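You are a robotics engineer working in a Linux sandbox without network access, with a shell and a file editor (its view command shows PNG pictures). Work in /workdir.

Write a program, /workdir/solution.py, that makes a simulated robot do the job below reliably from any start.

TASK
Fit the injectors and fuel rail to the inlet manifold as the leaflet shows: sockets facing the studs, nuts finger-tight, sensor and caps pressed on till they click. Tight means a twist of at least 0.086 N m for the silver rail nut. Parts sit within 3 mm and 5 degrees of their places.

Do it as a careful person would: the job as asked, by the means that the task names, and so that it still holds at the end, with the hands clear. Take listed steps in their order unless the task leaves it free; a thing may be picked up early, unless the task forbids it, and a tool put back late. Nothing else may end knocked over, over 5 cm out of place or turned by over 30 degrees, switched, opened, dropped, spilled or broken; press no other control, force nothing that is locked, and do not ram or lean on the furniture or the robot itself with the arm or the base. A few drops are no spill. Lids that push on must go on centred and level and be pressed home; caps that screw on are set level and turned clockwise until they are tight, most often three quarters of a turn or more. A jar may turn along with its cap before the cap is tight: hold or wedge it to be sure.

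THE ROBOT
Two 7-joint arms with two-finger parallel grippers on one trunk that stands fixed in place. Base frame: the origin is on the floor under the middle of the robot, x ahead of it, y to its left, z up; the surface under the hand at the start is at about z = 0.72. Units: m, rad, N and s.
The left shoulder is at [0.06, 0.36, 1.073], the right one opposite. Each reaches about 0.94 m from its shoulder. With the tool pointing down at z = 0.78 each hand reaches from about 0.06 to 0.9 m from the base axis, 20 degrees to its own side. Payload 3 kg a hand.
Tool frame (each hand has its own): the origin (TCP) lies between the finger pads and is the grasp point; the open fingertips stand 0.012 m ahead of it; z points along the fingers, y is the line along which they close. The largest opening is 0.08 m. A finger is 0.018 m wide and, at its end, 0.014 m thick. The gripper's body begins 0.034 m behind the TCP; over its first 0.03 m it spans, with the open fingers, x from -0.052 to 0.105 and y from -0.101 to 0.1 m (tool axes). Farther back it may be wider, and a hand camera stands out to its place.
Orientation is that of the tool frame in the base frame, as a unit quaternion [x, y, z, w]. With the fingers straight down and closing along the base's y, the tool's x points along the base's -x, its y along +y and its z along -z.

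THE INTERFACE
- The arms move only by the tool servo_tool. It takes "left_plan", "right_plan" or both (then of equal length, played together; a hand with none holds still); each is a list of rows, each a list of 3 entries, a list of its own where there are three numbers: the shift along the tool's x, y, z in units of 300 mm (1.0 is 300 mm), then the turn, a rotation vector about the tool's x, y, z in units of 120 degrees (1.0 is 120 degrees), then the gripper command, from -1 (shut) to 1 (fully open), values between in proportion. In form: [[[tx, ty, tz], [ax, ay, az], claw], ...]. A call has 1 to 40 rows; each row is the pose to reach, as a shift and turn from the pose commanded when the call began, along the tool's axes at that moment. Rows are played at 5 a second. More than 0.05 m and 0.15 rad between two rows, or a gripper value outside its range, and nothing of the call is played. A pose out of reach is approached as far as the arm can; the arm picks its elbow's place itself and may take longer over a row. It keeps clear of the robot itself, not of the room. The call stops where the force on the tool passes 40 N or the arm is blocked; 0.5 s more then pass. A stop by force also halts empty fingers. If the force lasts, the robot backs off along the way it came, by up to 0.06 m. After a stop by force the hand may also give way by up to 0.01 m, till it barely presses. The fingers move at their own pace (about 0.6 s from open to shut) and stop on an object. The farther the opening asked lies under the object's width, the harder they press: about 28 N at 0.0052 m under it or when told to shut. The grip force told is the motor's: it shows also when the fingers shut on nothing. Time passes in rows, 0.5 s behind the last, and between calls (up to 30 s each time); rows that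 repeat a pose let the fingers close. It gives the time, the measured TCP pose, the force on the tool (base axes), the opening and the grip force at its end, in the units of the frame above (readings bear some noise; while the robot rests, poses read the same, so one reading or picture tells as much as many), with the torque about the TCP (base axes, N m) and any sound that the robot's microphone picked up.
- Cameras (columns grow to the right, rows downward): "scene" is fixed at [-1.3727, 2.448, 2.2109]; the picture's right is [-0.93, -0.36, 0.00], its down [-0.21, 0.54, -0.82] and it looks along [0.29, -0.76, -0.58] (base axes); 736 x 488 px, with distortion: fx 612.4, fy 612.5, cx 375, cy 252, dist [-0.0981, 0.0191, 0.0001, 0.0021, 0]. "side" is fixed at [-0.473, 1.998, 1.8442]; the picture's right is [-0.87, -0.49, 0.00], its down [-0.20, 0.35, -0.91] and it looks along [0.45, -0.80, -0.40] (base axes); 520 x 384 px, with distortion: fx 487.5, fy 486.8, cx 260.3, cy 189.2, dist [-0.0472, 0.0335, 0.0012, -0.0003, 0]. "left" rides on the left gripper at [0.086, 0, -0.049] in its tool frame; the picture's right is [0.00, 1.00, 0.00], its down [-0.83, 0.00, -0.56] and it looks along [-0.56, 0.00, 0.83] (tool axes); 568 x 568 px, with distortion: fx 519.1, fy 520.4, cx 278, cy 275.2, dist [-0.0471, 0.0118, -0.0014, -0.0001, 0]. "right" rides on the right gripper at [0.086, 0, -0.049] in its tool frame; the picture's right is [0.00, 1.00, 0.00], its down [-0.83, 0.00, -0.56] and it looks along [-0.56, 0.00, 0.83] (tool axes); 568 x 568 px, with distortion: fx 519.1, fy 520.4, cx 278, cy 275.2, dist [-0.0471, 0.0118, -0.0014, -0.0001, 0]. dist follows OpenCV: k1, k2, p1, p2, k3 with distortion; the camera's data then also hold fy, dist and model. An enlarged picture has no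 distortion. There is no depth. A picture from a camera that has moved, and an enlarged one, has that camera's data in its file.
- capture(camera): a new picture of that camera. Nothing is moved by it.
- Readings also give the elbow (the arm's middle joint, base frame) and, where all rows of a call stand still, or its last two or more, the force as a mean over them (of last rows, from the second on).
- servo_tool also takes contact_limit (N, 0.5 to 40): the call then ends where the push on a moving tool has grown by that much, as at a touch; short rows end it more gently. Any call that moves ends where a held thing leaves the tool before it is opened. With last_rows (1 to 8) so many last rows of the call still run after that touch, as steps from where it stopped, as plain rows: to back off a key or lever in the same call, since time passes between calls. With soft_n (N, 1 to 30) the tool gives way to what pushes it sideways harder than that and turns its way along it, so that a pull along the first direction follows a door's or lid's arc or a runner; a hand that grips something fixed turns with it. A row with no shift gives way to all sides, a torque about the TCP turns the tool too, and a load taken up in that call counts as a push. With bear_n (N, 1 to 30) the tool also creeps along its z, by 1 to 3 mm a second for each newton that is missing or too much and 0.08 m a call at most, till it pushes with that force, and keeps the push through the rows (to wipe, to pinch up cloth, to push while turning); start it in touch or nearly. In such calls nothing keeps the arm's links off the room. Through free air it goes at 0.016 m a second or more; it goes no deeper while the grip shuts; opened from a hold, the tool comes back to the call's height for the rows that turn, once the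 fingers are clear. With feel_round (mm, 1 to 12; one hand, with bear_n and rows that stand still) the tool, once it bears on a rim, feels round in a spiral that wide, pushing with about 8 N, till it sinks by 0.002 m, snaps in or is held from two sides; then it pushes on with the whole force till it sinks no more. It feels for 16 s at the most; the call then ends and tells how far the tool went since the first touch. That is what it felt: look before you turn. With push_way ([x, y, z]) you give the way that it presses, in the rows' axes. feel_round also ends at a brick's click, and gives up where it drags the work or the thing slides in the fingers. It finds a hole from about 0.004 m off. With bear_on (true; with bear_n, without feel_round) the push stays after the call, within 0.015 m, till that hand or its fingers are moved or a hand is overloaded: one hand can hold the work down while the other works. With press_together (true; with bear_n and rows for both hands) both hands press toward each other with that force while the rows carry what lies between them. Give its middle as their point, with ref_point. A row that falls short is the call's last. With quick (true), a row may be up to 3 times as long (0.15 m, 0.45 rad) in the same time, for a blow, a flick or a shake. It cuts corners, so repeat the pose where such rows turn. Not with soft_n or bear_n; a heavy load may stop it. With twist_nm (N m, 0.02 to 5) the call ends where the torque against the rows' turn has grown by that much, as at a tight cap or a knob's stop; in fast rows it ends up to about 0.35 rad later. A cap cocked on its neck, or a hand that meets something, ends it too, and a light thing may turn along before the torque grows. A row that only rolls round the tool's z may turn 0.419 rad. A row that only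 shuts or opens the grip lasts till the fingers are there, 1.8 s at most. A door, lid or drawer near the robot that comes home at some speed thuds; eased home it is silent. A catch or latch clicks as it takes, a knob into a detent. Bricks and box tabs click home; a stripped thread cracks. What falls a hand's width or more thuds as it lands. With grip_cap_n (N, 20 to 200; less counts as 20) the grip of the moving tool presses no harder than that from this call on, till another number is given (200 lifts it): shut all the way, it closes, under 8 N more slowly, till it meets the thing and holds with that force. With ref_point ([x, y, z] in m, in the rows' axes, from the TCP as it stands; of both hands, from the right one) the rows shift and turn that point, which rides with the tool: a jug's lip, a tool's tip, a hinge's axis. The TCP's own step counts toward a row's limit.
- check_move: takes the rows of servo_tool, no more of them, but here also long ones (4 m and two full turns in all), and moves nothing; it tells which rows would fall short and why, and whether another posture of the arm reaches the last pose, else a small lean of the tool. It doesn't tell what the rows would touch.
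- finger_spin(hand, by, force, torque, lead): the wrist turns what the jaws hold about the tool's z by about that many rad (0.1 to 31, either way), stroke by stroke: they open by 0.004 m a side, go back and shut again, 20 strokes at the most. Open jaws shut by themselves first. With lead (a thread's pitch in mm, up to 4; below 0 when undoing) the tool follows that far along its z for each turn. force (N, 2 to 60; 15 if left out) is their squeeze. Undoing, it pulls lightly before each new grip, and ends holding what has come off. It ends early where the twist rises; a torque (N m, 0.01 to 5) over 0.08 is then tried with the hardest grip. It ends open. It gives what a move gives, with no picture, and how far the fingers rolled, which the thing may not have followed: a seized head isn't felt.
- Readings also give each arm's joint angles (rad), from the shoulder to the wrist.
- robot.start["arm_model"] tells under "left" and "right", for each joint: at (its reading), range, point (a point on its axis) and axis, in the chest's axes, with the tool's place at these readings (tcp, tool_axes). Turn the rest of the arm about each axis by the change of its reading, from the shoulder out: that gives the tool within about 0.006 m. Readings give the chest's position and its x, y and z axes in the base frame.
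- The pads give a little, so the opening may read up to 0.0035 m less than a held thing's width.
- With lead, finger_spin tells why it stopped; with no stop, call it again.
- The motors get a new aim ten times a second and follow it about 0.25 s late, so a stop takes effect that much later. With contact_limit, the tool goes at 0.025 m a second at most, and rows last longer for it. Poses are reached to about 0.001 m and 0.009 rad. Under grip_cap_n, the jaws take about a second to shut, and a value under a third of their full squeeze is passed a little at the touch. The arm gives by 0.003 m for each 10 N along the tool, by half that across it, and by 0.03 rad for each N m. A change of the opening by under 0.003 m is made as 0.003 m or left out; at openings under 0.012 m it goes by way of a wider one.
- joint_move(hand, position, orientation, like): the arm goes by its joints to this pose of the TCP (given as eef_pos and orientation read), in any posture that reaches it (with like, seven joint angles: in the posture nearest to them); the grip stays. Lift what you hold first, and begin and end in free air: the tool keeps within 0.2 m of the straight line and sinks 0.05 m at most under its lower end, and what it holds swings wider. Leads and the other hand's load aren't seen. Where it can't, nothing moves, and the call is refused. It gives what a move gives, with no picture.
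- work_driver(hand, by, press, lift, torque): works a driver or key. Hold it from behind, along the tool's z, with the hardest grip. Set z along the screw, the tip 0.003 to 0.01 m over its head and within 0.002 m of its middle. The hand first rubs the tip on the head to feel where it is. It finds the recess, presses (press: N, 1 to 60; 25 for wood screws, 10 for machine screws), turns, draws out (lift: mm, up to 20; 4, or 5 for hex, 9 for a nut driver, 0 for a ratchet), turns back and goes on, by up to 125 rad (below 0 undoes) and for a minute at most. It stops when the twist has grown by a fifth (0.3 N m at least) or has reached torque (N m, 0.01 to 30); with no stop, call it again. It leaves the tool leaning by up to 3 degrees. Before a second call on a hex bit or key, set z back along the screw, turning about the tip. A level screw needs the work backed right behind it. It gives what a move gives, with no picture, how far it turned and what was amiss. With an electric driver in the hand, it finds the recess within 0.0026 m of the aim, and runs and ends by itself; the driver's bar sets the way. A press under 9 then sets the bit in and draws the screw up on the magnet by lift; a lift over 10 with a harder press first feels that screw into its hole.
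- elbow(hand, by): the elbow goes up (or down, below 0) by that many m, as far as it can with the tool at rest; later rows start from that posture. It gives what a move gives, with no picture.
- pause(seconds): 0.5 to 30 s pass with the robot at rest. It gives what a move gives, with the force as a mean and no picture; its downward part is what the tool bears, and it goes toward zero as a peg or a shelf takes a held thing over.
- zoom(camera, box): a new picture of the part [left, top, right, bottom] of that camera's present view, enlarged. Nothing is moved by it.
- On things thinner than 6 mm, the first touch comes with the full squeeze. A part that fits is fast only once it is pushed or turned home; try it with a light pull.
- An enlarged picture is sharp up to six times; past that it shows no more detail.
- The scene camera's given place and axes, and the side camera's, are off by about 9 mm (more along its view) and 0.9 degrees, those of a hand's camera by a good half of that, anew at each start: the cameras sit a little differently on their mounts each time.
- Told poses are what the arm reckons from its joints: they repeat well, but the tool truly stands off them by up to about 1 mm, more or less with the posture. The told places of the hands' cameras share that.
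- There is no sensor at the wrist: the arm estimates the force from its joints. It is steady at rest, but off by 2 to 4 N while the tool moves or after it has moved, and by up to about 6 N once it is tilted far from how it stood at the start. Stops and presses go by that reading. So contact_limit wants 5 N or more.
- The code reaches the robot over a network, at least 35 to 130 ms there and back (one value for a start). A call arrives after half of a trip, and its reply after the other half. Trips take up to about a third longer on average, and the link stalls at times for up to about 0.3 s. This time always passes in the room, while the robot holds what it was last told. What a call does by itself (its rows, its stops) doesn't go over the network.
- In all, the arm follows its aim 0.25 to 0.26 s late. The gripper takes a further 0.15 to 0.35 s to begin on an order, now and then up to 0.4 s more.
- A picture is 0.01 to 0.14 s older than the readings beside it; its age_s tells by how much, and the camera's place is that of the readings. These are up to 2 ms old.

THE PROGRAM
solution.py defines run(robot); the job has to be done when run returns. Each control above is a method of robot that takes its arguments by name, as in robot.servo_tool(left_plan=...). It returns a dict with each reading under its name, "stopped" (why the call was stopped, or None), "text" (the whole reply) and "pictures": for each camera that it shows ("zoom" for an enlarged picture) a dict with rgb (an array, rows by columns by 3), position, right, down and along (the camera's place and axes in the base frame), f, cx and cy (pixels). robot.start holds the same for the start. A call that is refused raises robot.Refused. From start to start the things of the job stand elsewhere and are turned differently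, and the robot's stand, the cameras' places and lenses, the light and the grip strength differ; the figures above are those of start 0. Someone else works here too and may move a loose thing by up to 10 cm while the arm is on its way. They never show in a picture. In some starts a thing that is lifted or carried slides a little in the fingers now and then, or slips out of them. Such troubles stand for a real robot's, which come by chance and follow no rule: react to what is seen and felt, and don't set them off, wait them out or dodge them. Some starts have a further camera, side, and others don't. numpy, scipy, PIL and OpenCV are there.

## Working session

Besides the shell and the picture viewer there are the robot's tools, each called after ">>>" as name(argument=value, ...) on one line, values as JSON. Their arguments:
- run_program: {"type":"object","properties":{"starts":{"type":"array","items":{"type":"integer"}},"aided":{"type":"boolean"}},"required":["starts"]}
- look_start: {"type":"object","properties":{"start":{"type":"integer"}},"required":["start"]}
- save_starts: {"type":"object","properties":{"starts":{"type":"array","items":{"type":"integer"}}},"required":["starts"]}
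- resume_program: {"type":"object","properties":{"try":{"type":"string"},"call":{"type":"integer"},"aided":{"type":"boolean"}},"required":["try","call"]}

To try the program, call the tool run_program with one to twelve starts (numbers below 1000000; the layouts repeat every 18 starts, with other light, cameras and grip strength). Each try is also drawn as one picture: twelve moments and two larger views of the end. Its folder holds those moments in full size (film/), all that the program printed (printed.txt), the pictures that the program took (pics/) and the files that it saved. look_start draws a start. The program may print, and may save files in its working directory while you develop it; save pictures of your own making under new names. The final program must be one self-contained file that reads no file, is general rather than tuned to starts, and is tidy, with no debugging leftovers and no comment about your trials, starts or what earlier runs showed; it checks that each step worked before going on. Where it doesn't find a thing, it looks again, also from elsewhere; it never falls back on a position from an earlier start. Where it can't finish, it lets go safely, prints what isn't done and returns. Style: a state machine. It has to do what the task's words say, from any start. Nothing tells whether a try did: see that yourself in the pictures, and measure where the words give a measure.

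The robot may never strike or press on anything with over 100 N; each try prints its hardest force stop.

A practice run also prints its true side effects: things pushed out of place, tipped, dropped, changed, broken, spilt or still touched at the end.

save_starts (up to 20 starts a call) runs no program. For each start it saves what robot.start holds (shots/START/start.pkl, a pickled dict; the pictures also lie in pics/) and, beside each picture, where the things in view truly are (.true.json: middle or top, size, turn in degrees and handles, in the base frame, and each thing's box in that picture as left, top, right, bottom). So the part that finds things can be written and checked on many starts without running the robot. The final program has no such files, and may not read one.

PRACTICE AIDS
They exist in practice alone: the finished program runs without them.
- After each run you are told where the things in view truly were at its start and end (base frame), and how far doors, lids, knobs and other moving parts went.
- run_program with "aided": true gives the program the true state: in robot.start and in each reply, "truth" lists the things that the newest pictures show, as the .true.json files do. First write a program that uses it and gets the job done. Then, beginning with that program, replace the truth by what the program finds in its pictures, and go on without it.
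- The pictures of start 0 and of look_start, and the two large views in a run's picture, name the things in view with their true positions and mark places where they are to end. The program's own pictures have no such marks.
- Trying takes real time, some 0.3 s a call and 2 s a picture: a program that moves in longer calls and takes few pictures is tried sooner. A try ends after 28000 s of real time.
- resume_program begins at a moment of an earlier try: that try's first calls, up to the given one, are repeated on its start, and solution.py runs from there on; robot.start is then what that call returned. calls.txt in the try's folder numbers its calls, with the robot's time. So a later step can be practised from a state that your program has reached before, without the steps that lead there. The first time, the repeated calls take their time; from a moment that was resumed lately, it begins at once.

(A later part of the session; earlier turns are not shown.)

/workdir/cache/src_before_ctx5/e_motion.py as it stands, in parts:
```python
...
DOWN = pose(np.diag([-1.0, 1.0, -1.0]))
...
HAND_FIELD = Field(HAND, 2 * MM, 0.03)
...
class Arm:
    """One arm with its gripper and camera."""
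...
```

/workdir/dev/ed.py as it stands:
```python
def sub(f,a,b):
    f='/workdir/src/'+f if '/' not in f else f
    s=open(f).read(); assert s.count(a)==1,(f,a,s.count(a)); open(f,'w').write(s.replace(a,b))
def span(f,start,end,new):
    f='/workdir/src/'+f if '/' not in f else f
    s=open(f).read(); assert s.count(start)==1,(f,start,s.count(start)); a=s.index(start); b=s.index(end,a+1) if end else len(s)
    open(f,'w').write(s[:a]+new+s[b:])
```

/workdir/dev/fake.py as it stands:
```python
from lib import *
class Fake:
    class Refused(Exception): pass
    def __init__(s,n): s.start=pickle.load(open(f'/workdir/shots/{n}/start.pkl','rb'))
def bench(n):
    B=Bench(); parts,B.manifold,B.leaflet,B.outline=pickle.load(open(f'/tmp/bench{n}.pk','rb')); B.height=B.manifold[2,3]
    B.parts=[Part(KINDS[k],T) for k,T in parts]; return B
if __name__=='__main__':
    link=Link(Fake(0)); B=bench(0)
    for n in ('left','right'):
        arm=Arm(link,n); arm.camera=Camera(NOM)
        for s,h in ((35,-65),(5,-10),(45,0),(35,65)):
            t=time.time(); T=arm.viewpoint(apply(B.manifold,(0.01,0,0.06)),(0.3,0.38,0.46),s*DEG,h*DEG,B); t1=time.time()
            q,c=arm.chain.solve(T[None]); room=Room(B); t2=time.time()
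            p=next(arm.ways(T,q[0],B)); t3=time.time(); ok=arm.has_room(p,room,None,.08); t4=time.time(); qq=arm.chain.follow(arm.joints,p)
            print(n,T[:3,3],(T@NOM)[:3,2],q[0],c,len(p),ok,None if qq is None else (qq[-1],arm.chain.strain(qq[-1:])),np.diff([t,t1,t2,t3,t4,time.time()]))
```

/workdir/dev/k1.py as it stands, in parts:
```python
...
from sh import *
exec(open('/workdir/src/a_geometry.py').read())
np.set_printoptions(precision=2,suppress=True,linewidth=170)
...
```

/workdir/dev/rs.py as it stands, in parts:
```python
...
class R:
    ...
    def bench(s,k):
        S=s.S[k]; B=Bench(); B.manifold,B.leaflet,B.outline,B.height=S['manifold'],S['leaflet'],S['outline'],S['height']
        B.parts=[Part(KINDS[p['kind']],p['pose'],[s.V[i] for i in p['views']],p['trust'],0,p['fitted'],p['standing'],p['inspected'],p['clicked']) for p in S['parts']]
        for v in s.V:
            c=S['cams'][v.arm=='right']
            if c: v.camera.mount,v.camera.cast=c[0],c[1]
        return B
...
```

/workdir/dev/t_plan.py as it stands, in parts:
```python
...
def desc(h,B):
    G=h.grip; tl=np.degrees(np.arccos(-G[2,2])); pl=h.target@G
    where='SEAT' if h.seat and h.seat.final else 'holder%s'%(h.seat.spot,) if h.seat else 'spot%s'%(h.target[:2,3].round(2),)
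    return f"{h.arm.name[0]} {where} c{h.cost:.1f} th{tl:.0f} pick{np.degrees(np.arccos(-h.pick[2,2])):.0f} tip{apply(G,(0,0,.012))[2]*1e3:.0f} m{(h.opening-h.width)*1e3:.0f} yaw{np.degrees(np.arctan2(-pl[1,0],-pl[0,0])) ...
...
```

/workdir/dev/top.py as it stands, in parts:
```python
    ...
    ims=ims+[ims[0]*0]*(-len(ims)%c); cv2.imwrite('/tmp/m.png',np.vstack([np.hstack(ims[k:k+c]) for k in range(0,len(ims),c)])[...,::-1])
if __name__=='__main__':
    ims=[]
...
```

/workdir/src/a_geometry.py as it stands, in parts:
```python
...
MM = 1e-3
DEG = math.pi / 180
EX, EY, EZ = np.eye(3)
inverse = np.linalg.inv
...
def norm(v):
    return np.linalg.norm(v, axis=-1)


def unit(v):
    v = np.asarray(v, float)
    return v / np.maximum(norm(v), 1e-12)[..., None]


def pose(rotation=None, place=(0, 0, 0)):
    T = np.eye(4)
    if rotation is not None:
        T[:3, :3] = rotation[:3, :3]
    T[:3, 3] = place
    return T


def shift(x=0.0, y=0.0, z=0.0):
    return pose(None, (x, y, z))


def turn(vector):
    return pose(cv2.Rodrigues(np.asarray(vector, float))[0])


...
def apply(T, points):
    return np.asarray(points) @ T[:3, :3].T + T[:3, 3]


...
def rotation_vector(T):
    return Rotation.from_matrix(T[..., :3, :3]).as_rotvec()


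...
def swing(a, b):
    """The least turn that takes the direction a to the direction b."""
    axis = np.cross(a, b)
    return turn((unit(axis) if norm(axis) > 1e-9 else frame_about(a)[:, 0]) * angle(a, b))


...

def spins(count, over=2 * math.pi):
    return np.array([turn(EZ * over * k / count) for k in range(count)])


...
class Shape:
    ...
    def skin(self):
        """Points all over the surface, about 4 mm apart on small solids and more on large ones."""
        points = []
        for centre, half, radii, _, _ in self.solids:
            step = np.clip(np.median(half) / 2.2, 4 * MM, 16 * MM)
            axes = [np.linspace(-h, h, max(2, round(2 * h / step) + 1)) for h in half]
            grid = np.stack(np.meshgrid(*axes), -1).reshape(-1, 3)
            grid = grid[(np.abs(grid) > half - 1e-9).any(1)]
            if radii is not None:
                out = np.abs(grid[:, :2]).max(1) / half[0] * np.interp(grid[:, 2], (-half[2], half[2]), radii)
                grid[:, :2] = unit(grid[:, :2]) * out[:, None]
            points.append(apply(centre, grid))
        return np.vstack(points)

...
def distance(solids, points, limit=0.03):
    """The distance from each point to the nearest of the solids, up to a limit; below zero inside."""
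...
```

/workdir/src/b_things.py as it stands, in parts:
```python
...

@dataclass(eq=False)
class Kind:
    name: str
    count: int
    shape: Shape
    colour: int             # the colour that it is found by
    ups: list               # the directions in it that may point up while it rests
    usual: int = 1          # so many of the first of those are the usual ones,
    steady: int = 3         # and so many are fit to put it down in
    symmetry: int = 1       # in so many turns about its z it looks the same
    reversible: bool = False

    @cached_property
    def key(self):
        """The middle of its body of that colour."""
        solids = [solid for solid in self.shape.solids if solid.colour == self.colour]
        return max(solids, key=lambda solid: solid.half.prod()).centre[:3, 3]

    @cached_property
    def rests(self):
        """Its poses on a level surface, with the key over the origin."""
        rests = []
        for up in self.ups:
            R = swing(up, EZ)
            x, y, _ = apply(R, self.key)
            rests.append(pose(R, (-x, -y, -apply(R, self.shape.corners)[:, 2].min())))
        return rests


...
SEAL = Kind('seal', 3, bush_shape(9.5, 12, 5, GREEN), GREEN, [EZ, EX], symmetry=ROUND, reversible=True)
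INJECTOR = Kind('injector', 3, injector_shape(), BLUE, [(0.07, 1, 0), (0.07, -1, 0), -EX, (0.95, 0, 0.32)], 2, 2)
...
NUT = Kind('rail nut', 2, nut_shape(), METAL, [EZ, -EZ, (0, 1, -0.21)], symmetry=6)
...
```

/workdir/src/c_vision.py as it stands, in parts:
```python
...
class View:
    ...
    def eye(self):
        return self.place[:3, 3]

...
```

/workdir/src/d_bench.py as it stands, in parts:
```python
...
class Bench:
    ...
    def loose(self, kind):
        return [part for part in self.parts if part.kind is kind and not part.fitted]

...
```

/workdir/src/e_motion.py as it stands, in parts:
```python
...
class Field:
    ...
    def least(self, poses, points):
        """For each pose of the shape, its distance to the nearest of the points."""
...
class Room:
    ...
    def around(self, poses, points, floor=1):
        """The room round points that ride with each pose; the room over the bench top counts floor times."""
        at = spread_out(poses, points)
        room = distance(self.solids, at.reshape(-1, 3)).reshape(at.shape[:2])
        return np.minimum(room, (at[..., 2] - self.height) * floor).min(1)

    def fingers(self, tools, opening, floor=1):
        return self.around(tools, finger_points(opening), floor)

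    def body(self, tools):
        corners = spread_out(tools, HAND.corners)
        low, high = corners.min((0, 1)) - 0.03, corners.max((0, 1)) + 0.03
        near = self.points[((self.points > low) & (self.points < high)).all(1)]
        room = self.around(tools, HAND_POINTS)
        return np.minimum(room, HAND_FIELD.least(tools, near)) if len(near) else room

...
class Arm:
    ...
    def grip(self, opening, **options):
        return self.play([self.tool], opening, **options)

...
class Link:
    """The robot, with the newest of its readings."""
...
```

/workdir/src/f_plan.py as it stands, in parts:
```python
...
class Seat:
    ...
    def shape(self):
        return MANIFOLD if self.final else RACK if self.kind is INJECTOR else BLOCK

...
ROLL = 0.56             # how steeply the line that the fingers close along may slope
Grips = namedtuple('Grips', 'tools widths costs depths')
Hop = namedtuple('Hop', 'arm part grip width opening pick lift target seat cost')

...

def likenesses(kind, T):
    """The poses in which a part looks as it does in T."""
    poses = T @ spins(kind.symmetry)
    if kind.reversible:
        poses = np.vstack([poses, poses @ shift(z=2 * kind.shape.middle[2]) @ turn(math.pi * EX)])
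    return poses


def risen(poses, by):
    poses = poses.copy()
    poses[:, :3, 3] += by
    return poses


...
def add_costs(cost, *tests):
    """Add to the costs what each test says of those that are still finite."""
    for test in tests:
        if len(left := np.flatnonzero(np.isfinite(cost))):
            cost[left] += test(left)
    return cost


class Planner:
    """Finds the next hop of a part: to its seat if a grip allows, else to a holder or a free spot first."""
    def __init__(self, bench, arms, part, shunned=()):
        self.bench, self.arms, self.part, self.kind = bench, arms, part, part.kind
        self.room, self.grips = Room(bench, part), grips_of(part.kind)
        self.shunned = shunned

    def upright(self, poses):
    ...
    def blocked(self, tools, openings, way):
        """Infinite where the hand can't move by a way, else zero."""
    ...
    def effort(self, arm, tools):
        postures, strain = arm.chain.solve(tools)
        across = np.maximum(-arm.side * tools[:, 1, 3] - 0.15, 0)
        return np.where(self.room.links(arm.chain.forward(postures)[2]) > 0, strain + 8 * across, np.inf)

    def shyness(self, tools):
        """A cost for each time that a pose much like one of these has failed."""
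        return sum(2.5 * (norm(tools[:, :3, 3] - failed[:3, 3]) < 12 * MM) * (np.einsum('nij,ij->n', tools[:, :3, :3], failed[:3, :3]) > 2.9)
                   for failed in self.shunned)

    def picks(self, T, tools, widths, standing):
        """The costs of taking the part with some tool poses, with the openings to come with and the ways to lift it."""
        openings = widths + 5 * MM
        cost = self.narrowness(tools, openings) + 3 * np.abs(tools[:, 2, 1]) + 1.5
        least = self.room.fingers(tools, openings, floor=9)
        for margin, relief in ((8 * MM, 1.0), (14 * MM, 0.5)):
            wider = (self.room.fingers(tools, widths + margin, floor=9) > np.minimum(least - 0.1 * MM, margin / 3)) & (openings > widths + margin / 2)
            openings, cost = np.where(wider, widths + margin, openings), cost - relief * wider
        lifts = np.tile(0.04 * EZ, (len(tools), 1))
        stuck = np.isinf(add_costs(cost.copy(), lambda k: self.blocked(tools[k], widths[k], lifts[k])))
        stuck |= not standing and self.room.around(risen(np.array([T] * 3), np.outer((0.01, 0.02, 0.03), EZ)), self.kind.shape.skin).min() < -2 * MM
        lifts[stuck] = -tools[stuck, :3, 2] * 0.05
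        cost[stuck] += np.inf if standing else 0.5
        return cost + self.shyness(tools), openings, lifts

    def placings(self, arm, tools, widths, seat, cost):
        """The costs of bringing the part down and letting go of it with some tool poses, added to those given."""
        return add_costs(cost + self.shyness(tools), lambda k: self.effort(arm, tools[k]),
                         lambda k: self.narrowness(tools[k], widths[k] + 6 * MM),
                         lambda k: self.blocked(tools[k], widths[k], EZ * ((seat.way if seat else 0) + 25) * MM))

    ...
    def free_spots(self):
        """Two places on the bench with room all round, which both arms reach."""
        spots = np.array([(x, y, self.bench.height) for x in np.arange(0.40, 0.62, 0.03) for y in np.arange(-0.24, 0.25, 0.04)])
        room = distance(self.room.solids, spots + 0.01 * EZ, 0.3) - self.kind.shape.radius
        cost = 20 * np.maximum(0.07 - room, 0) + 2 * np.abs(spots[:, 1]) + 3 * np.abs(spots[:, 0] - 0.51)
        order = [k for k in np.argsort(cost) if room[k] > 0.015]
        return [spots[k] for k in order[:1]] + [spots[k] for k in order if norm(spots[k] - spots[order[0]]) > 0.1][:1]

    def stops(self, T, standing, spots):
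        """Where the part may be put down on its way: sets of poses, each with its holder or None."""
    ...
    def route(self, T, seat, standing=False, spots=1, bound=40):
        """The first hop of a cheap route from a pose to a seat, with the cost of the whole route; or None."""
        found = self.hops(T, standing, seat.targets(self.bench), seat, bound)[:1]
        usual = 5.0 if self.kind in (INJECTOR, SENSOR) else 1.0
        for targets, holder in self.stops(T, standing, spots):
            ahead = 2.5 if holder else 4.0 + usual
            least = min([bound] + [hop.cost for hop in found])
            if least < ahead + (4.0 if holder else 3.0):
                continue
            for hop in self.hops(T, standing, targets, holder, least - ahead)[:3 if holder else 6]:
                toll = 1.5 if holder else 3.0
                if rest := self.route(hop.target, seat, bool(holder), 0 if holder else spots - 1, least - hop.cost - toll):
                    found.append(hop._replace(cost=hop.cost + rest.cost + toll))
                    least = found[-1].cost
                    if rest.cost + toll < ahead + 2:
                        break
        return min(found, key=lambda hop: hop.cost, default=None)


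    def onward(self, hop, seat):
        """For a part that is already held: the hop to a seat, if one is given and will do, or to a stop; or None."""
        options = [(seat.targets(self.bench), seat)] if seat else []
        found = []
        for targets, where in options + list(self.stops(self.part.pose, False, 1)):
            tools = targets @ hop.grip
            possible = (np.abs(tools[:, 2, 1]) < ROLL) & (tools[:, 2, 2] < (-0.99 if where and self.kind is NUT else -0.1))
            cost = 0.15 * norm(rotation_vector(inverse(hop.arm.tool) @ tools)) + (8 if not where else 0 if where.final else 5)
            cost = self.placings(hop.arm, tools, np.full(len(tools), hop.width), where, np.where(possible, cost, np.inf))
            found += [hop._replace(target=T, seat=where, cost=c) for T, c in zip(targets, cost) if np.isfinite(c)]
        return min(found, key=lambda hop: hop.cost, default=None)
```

```bash
cd /workdir/dev && cat > t_rough.py <<'EOF'
from top import *
def dense(shape,step=1.0*MM):
    P=[];N=[]
    for centre,half,radii,_,_ in shape.solids:
        if radii is None:
            axes=[np.linspace(-h,h,max(2,round(2*h/step)+1)) for h in half]; g=np.stack(np.meshgrid(*axes),-1).reshape(-1,3); on=np.abs(g)>half-1e-9
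            g,n=g[on.any(1)],unit((np.sign(g)*on)[on.any(1)])
        else:
            a,z=[v.ravel() for v in np.meshgrid(np.linspace(0,2*np.pi,36,endpoint=False),np.linspace(-half[2],half[2],max(2,round(2*half[2]/step)+1)))]
            n=np.column_stack([np.cos(a),np.sin(a),0*a]); g=n*np.interp(z,(-half[2],half[2]),radii)[:,None]+z[:,None]*EZ
        P.append(apply(centre,g)); N.append(n@centre[:3,:3].T)
    P,N=np.vstack(P),np.vstack(N); k=distance(shape.solids,P)>-0.3*MM
    return P[k],N[k]
def pinch(tools,P,N):
    L=(P[None]-tools[:,None,:3,3])@tools[:,:3,:3]
    inside=(np.abs(L[...,0])<8*MM)&(L[...,2]>-5*MM)&(L[...,2]<11*MM)
    y=L[...,1]; hi=np.where(inside,y,-1).argmax(1); lo=np.where(inside,y,1).argmin(1); i=np.arange(len(tools))
    line=P[hi]-P[lo]; Y=tools[:,:3,1]
    c=np.minimum.reduce([(N[hi]*unit(line)).sum(1),-(N[lo]*unit(line)).sum(1),(unit(line)*Y).sum(1),(N[hi]*Y).sum(1),-(N[lo]*Y).sum(1)])
    big=(np.abs(L[...,0])<11.5*MM)&(L[...,2]>-34*MM)&(L[...,2]<13*MM); top=np.where(big,y,-1).max(1); bot=np.where(big,y,1).min(1)
    return np.where(inside.any(1),c,-1),(top+bot)/2,top-bot
if __name__=='__main__':
  for n,kind,at in ((11,INJECTOR,(25,55)),(9,INJECTOR,(26,161)),(5,INJECTOR,(232,341)),(12,SEAL,(123,56)),(17,INJECTOR,(10,27))):
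    link=Link(Fake(n)); B=bench(n); arms=[Arm(link,s) for s in ('left','right')]
    part=min(B.loose(kind),key=lambda p:norm(apply(inverse(B.manifold),p.point)[:2]*1e3-at)); PL=Planner(B,arms,part)
    P,N=dense(kind.shape,2*MM); P=apply(part.pose,P); N=N@part.pose[:3,:3].T; rng=np.random.default_rng(0); t=time.time()
    def score(tools):
        c,off,w=pinch(tools,P,N); tools=tools.copy(); tools[:,:3,3]+=tools[:,:3,1]*off[:,None]; s=np.full(len(tools),-1.); k=np.flatnonzero((c>0.8)&(w<0.06))
        if len(k):
            s[k]=np.minimum.reduce([PL.room.body(tools[k]),PL.room.fingers(tools[k],w[k]+4*MM,floor=2)+1*MM,HAND_FIELD.least(tools[k],P[::5]),np.full(len(k),.006)])-0.01*(1-c[k])
            k=k[s[k]>-0.004]
            if len(k): s[k]-=0.001*np.minimum(np.minimum(PL.effort(arms[0],tools[k]),PL.effort(arms[1],tools[k])),20)*0.3
        return s,tools,c,w
    def jit(T,sp,sr):
        D=np.tile(np.eye(4),(len(T),1,1)); D[:,:3,:3]=Rotation.from_rotvec(rng.normal(size=(len(T),3))*sr).as_matrix(); D[:,:3,3]=rng.normal(size=(len(T),3))*sp; return T@D
    T=DOWN[None]@spins(72)[rng.integers(72,size=8000)]; T[:,:3,3]=P[rng.integers(len(P),size=len(T))]+4*MM*EZ; T=jit(T,3*MM,np.array([.25,.45,.1]))
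    s,T,c,w=map(np.concatenate,zip(*[score(x) for x in np.array_split(T,16)])); k=np.argsort(-s)[:40]; s,T,c,w=s[k],T[k],c[k],w[k]
    for it in range(12):
        s2,T2,c2,w2=score(jit(np.repeat(T,15,0),1.5*MM*.85**it,0.08*.85**it)); j=s2.reshape(-1,15).argmax(1)+15*np.arange(len(T)); b=s2[j]>s
        s[b],T[b],c[b],w[b]=s2[j][b],T2[j][b],c2[j][b],w2[j][b]
    print('==',n,round(time.time()-t))
    for k in np.argsort(-s)[:4]:
        print(f' s{s[k]*1e3:.1f} c{c[k]:.2f} w{w[k]*1e3:.1f} tcp in part',apply(inverse(part.pose),T[k,:3,3])*1e3,'z',T[k,:3,2],'y',T[k,:3,1],'x',T[k,:3,0],'body %.1f fin %.1f'%(PL.room.body(T[k:k+1])[0]*1e3,PL.room.fingers(T[k:k+1],w[k]+4*MM)[0]*1e3),'eff %.1f'%PL.effort(arms[0],T[k:k+1])[0])
EOF
python3 t_rough.py
```

```text
== 11 4
 s4.8 c0.88 w12.4 tcp in part [-2.16  5.99 86.24] z [-0.15 -0.39 -0.91] y [ 0.13  0.9  -0.41] x [-0.98  0.18  0.08] body 18.0 fin 5.5 eff 0.0
 s4.7 c0.88 w13.4 tcp in part [-3.63  4.76 85.1 ] z [ 0.14 -0.34 -0.93] y [-0.27  0.89 -0.37] x [-0.95 -0.3  -0.03] body 17.5 fin 5.0 eff 0.3
 s4.4 c0.85 w12.5 tcp in part [-2.17  6.13 84.97] z [-0.18 -0.32 -0.93] y [ 0.21  0.91 -0.36] x [-0.96  0.26  0.1 ] body 16.8 fin 5.1 eff 0.0
 s2.1 c0.89 w12.5 tcp in part [-2.28  8.92 88.38] z [-0.52  0.14 -0.84] y [-0.65 -0.7   0.28] x [ 0.55 -0.7  -0.46] body 4.6 fin 2.5 eff 0.8
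== 9 4
 s5.7 c0.98 w11.4 tcp in part [-3.15 12.38 83.08] z [ 0.02 -0.27 -0.96] y [ 0.48 -0.84  0.25] x [ 0.88  0.47 -0.11] body 8.4 fin 2.8 eff 0.4
 s5.4 c0.94 w16.7 tcp in part [-2.14 12.76 76.05] z [ 0.21 -0.14 -0.97] y [-0.59  0.77 -0.24] x [-0.78 -0.62 -0.08] body 10.6 fin 2.9 eff 0.7
 s5.4 c0.94 w31.0 tcp in part [-9.46 11.9  70.25] z [ 0.1  -0.13 -0.99] y [ 0.43 -0.89  0.16] x [0.9  0.44 0.03] body 7.6 fin 2.5 eff 0.5
 s5.3 c0.93 w11.2 tcp in part [-3.97 13.48 82.83] z [-0.12 -0.34 -0.93] y [-0.42  0.87 -0.27] x [-0.9  -0.36  0.25] body 9.3 fin 2.5 eff 0.0
== 5 2
 s5.9 c1.00 w9.2 tcp in part [-0.42 11.69 -0.15] z [ 0.34 -0.42 -0.84] y [-0.86 -0.5  -0.1 ] x [ 0.38 -0.76  0.54] body 28.1 fin 2.9 eff 0.2
 s5.9 c1.00 w13.7 tcp in part [-1.14 12.76 11.32] z [ 0.32 -0.34 -0.89] y [0.86 0.5  0.12] x [-0.4   0.8  -0.45] body 19.7 fin 3.5 eff 0.2
 s5.9 c1.00 w16.9 tcp in part [-0.73 12.44 22.57] z [ 0.41 -0.51 -0.75] y [-0.85 -0.51 -0.12] x [ 0.33 -0.69  0.65] body 19.2 fin 2.8 eff 0.3
 s5.9 c1.00 w16.9 tcp in part [-0.72 12.62 23.55] z [ 0.39 -0.47 -0.79] y [-0.85 -0.51 -0.12] x [ 0.34 -0.72  0.6 ] body 23.4 fin 2.9 eff 0.3
== 12 4
 s6.0 c1.00 w19.0 tcp in part [ 4.18 -3.48 21.28] z [ 0.01 -0.   -1.  ] y [ 0.03  1.   -0.  ] x [-1.    0.03 -0.01] body 6.4 fin 9.3 eff 0.0
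 s6.0 c1.00 w19.0 tcp in part [-2.21  1.81 22.39] z [-0.1   0.01 -0.99] y [0.03 1.   0.  ] x [-0.99  0.03  0.1 ] body 6.7 fin 5.0 eff 0.0
 s6.0 c1.00 w19.0 tcp in part [-2.15  1.85 22.52] z [-0.11 -0.   -0.99] y [ 0.03  1.   -0.  ] x [-0.99  0.03  0.11] body 7.2 fin 5.4 eff 0.0
 s6.0 c1.00 w19.0 tcp in part [ 5.59 -4.71 21.85] z [ 0.05  0.   -1.  ] y [0.03 1.   0.  ] x [-1.    0.03 -0.05] body 6.4 fin 9.4 eff 0.0
== 17 3
 s-5.2 c0.99 w11.2 tcp in part [ -1.06 -11.79  83.49] z [ 0.15 -0.19 -0.97] y [ 0.09 -0.97  0.21] x [0.99 0.12 0.12] body -3.0 fin -6.1 eff 0.6
 s-5.3 c0.99 w11.3 tcp in part [ -0.87 -11.5   83.17] z [ 0.15 -0.21 -0.97] y [ 0.05 -0.98  0.21] x [0.99 0.08 0.13] body -3.4 fin -6.3 eff 0.7
 s-5.8 c0.97 w11.4 tcp in part [ -1.19 -12.75  82.36] z [ 0.21 -0.21 -0.95] y [-0.04  0.97 -0.23] x [-0.98 -0.08 -0.2 ] body -5.5 fin -6.6 eff 0.7
 s-6.3 c0.97 w11.1 tcp in part [ -1.3  -12.67  82.46] z [ 0.15 -0.14 -0.98] y [ 0.17 -0.97  0.17] x [0.97 0.19 0.12] body -6.0 fin -6.9 eff 0.5
```

```bash
cd /workdir && PYTHONPATH=dev python3 - <<'EOF'
from ed import *
A='a_geometry.py'
span(A,"    @cached_property\n    def skin(self):","            axes = [",'''    @cached_property
    def skin(self):
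        return self.surface(4 * MM, 16 * MM)

    def surface(self, finest, coarsest):
        """Points all over the surface, closer together on small solids than on large ones."""
        points = []
        for centre, half, radii, _, _ in self.solids:
            step = np.clip(np.median(half) / 2.2, finest, coarsest)
''')
sub(A,'''def spins(count''','''def jittered(poses, length, arc, random):
    """Poses moved at random along and about their own axes."""
    by = np.tile(np.eye(4), (len(poses), 1, 1))
    by[:, :3, :3] = Rotation.from_rotvec(random.normal(size=(len(poses), 3)) * arc).as_matrix()
    by[:, :3, 3] = random.normal(size=(len(poses), 3)) * length
    return poses @ by


def spins(count''')
F='f_plan.py'
sub(F,"'arm part grip width opening pick lift target seat cost')","'arm part grip width opening pick lift target seat cost rough', defaults=[False])")
sub(F,'''def likenesses(''','''def pinches(tools, points):
    """What it costs to close the pads on a body's points from some tool poses; the poses centred on it; its widths."""
    x, y, z = np.moveaxis((points[None] - tools[:, None, :3, 3]).astype(np.float32) @ tools[:, :3, :3].astype(np.float32), -1, 0)
    inside = np.minimum(9 * MM - np.abs(x), 8.5 * MM - np.abs(z - 3.5 * MM))

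    def bounds(where):
        return np.where(where, y, -1).max(1), np.where(where, y, 1).min(1)
    (high, low), (high_in, low_in) = bounds(inside > 0), bounds(inside > 3 * MM)
    most, least = bounds((np.abs(x) < 11 * MM) & (z < 13 * MM))
    touches = [(inside > 0) & (np.abs(y - side[:, None]) < 0.6 * MM) for side in (high, low)]
    a, b = (np.stack([(x * touch).sum(1), (z * touch).sum(1)], 1) / (touch.sum(1)[:, None] + 1e-9) for touch in touches)
    width = np.maximum(high - low, 1 * MM)
    cost = ((high - low - high_in + low_in) / (1.2 * MM)) ** 2 + (norm(a - b) / width / 0.4) ** 2
    cost += ((most - least - width) / (2 * MM)) ** 2 + norm(tools[:, :3, 3] - points.mean(0)) / 0.05
    cost[(high_in - low_in < 6 * MM) | (most - least > 0.06)] = np.inf
    return cost, risen(tools, tools[:, :3, 1] * (most + least)[:, None] / 2), most - least


def likenesses(''')
span(F,"        lifts = np.tile(0.04","        return cost + self.shyness",'''        lifts, stuck = np.zeros((len(tools), 3)), np.isfinite(cost)
        for way in [0.04 * EZ] if standing else self.ways_out(T):
            free = np.isfinite(add_costs(np.where(stuck, 0, np.inf), lambda k: self.blocked(tools[k], widths[k], way)))
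            lifts[free], cost[free], stuck = way, cost[free] + 2 * (1 - unit(way)[2]), stuck & ~free
        lifts[stuck] = -tools[stuck, :3, 2] * 0.05
        cost[stuck] += np.inf if standing else 1.0
''')
sub(F,"    def picks(self",'''    def ways_out(self, T):
        """The ways to draw the part out from among the things round it, steepest first."""
        if T.tobytes() not in self.exits:
            ways = [EZ] + [apply(spin @ turn(slant * DEG * EY), EZ) for slant in (20, 38, 55) for spin in spins(8)]
            free = (way for way in ways if self.room.around(risen(np.array([T] * 4), np.outer((8, 16, 26, 40), way) * MM),
                                                            self.kind.shape.skin).min() > -1.5 * MM)
            first = next(free, EZ)
            self.exits[T.tobytes()] = [0.04 * way for way in (first, *itertools.islice(free, 0 if first is EZ else 3))]
        return self.exits[T.tobytes()]

    def picks(self''')
sub(F,"        self.shunned = shunned\n","        self.shunned, self.exits = shunned, {}\n")
open('/workdir/src/'+F,'a').write('''
    def pinch_costs(self, tools, points):
        """The costs of pinches that need not be neat, which fall steadily toward poses that have room."""
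        def shortage(room, wanted):
            return (np.maximum(wanted - room, 0) / (1.5 * MM)) ** 2
        cost, tools, widths = map(np.concatenate, zip(*(pinches(some, points) for some in np.array_split(tools, len(tools) // 200 + 1))))
        add_costs(cost, lambda k: shortage(self.room.fingers(tools[k], widths[k] + 5 * MM, floor=1.5), 3.5 * MM),
                  lambda k: shortage(np.minimum(self.room.body(tools[k]), HAND_FIELD.least(tools[k], points[::8])), 6 * MM),
                  lambda k: shortage(self.room.body(tools[k] @ shift(z=-0.02)), 5 * MM) + self.shyness(tools[k]))
        near = np.flatnonzero(cost < 20)
        cost[cost >= 20] += 20
        if len(near):
            cost[near] += np.minimum.reduce([self.effort(arm, tools[near]) for arm in self.arms] + [np.full(len(near), 20)])
        return cost, tools, widths

    def extraction(self, start=None):
        """A hop to a free spot, with any pinch that there is room for, near a given one or anywhere; or None."""
        T, random = self.part.pose, np.random.default_rng(len(self.shunned))
        points = apply(T, self.kind.shape.surface(1.5 * MM, 2.5 * MM))
        if start is None:
            tools = DOWN @ spins(360)[random.integers(360, size=12000)]
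            tools = jittered(risen(tools, random.choice(points, len(tools)) + 3 * MM * EZ), 3 * MM, (0.25, 0.45, 0), random)
        else:
            tools = jittered(np.array([start] * 300), 1 * MM, 0.03, random)
        cost, tools, widths = self.pinch_costs(tools, points)
        cost, tools, widths = (values[np.argsort(cost)[:40]] for values in (cost, tools, widths))
        for scale in np.geomspace(1 if start is None else 0.4, 0.15, 14):
            tries = self.pinch_costs(jittered(np.repeat(tools, 15, 0), 1.5 * MM * scale, 0.08 * scale, random), points)
            best = tries[0].reshape(-1, 15).argmin(1) + 15 * np.arange(len(tools))
            better = tries[0][best] < cost
            cost[better], tools[better], widths[better] = (values[best][better] for values in tries)
        extra, openings, lifts = self.picks(T, tools, widths, False)
        cost += extra
        for k in np.argsort(cost)[:(cost < 30).sum()]:
            arm = min(self.arms, key=lambda arm: self.effort(arm, tools[k:k + 1])[0])
            hop = Hop(arm, self.part, inverse(T) @ tools[k], widths[k], openings[k], tools[k], lifts[k], None, None, 0, True)
            if np.isfinite(self.effort(arm, tools[k:k + 1])[0]) and (hop := self.onward(hop, None)):
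                return hop._replace(cost=cost[k])
        return None
''')
span(F,"        options = [(seat.targets(self.bench), seat)] if seat","        return min(found, key=lambda hop: hop.cost, default=None)\n\n    def pinch_costs",'''        options = [(seat.targets(self.bench), seat, 0)] if seat and not hop.rough else []
        options += [(targets, holder, 5 if holder else 8) for targets, holder in self.stops(self.part.pose, hop.rough, 1)]
        as_held = resting(self.kind.shape, pose(self.part.pose), self.kind.key)
        options += [(shift(*spot) @ spins(12) @ as_held, None, 12) for spot in self.free_spots()]
        found = []
        for targets, where, toll in options:
            tools = targets @ hop.grip
            possible = (np.abs(tools[:, 2, 1]) < ROLL) & (tools[:, 2, 2] < (-0.99 if where and self.kind is NUT else -0.1))
            cost = toll + 0.15 * norm(rotation_vector(inverse(hop.arm.tool) @ tools))
            cost = self.placings(hop.arm, tools, np.full(len(tools), hop.width), where, np.where(possible, cost, np.inf))
            found += [hop._replace(target=T, seat=where, cost=c) for T, c in zip(targets, cost) if np.isfinite(c)]
''')
B='b_things.py'
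span(B,"        rests = []\n","\n\nROUND",'''        return [resting(self.shape, swing(up, EZ), self.key) for up in self.ups]
''')
sub(B,"@dataclass(eq=False)\nclass Kind",'''def resting(shape, R, point):
    """The pose in which a shape, turned by R, touches the level z = 0 with one of its points over the origin."""
    x, y, _ = apply(R, point)
    return pose(R, (-x, -y, -apply(R, shape.corners)[:, 2].min()))


@dataclass(eq=False)
class Kind''')
EOF
cd dev; cat > t_ext.py <<'EOF'
from top import *
from t_plan import desc
for n,kind,at in ((11,INJECTOR,(25,55)),(9,INJECTOR,(26,161)),(5,INJECTOR,(232,341)),(12,SEAL,(123,56)),(0,INJECTOR,(-96,94)),(17,INJECTOR,(10,27))):
    link=Link(Fake(n)); B=bench(n); arms=[Arm(link,s) for s in ('left','right')]
    part=min(B.loose(kind),key=lambda p:norm(apply(inverse(B.manifold),p.point)[:2]*1e3-at))
    for seed in (0,1):
        PL=Planner(B,arms,part,[np.eye(4)]*seed); t=time.time(); h=PL.extraction()
        if not h: print(n,None,time.time()-t); continue
        T=h.pick; pc=pinches(T[None],apply(part.pose,kind.shape.surface(1.5*MM,2.5*MM)))[0]
        print(n,'%.0fs'%(time.time()-t),desc(h,B),'pinch',pc,'w%.1f'%(h.width*1e3),'tcp',h.grip[:3,3]*1e3,'y in part',h.grip[:3,1],'body %.1f fin %.1f'%(PL.room.body(T[None])[0]*1e3,PL.room.fingers(T[None],h.opening)[0]*1e3),'lift',unit(h.lift),'rest',h.target[2,:3])
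EOF
python3 t_ext.py
```

```text
11 12s l spot[ 0.56 -0.1 ] c2.3 th61 pick13 tip63 m14 yaw-52 pinch [1.04] w34.9 tcp [-5.85  9.07 68.45] y in part [-0.27  0.41 -0.87] body 10.5 fin 4.3 lift [0. 0. 1.] rest [-0.14  0.79  0.6 ]
11 13s l spot[ 0.56 -0.1 ] c2.3 th59 pick11 tip62 m14 yaw-57 pinch [1.08] w34.5 tcp [-8.46  7.35 68.48] y in part [-0.21  0.47 -0.86] body 9.2 fin 3.9 lift [0. 0. 1.] rest [-0.14  0.79  0.6 ]
9 11s r spot[0.43 0.08] c0.5 th94 pick8 tip46 m14 yaw2 pinch [0.24] w48.1 tcp [-2.93 11.13 45.33] y in part [-0.63  0.03  0.78] body 19.1 fin 5.8 lift [0. 0. 1.] rest [0.07 1.   0.  ]
9 11s r spot[0.43 0.08] c0.5 th95 pick9 tip46 m14 yaw-1 pinch [0.23] w48.0 tcp [-3.84  9.86 44.9 ] y in part [-0.66  0.03  0.75] body 18.6 fin 3.9 lift [0. 0. 1.] rest [0.07 1.   0.  ]
5 6s l spot[ 0.44 -0.08] c0.7 th105 pick23 tip45 m14 yaw42 pinch [0.34] w48.2 tcp [-6.66 10.91 42.08] y in part [ 0.69 -0.03 -0.73] body 19.2 fin 3.2 lift [0. 0. 1.] rest [0.07 1.   0.  ]
5 6s l spot[ 0.43 -0.04] c1.0 th106 pick26 tip46 m14 yaw-1 pinch [0.3] w48.1 tcp [-6.15 12.24 42.61] y in part [-0.66  0.03  0.75] body 18.7 fin 4.6 lift [0. 0. 1.] rest [0.07 1.   0.  ]
12 11s l spot[ 0.52 -0.08] c1.1 th1 pick1 tip7 m14 yaw6 pinch [0.26] w19.0 tcp [ 2.17 -1.71 18.57] y in part [ 0.62  0.78 -0.  ] body 6.6 fin 6.4 lift [0. 0. 1.] rest [0. 0. 1.]
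12 11s l spot[ 0.52 -0.08] c1.1 th0 pick0 tip6 m14 yaw7 pinch [0.25] w19.0 tcp [ 2.42 -1.93 17.96] y in part [0.62 0.78 0.  ] body 6.4 fin 6.1 lift [0. 0. 1.] rest [0. 0. 1.]
0 12s l spot[ 0.4  -0.17] c1.2 th92 pick2 tip52 m14 yaw-25 pinch [0.49] w57.2 tcp [ 4.13  8.04 52.09] y in part [-0.36  0.05  0.93] body 10.5 fin 3.7 lift [0. 0. 1.] rest [0.07 1.   0.  ]
0 11s l spot[ 0.43 -0.16] c1.6 th90 pick3 tip52 m14 yaw17 pinch [0.53] w56.7 tcp [ 3.63  6.99 52.05] y in part [-0.39  0.05  0.92] body 12.5 fin 2.2 lift [0. 0. 1.] rest [0.07 1.   0.  ]
17 None 11.795597314834595
17 None 12.751608848571777
```

```bash
cd /workdir && ls && wc -l src/* && cat build.sh
```

```text
build.sh
cache
dev
pics
runs
shots
solution.py
src
start0
   282 src/a_geometry.py
   175 src/b_things.py
   272 src/c_vision.py
   259 src/d_bench.py
   396 src/e_motion.py
   339 src/f_plan.py
   427 src/g_job.py
  2150 total
#!/bin/sh
cd /workdir; cat src/*.py "$@" > solution.py
```

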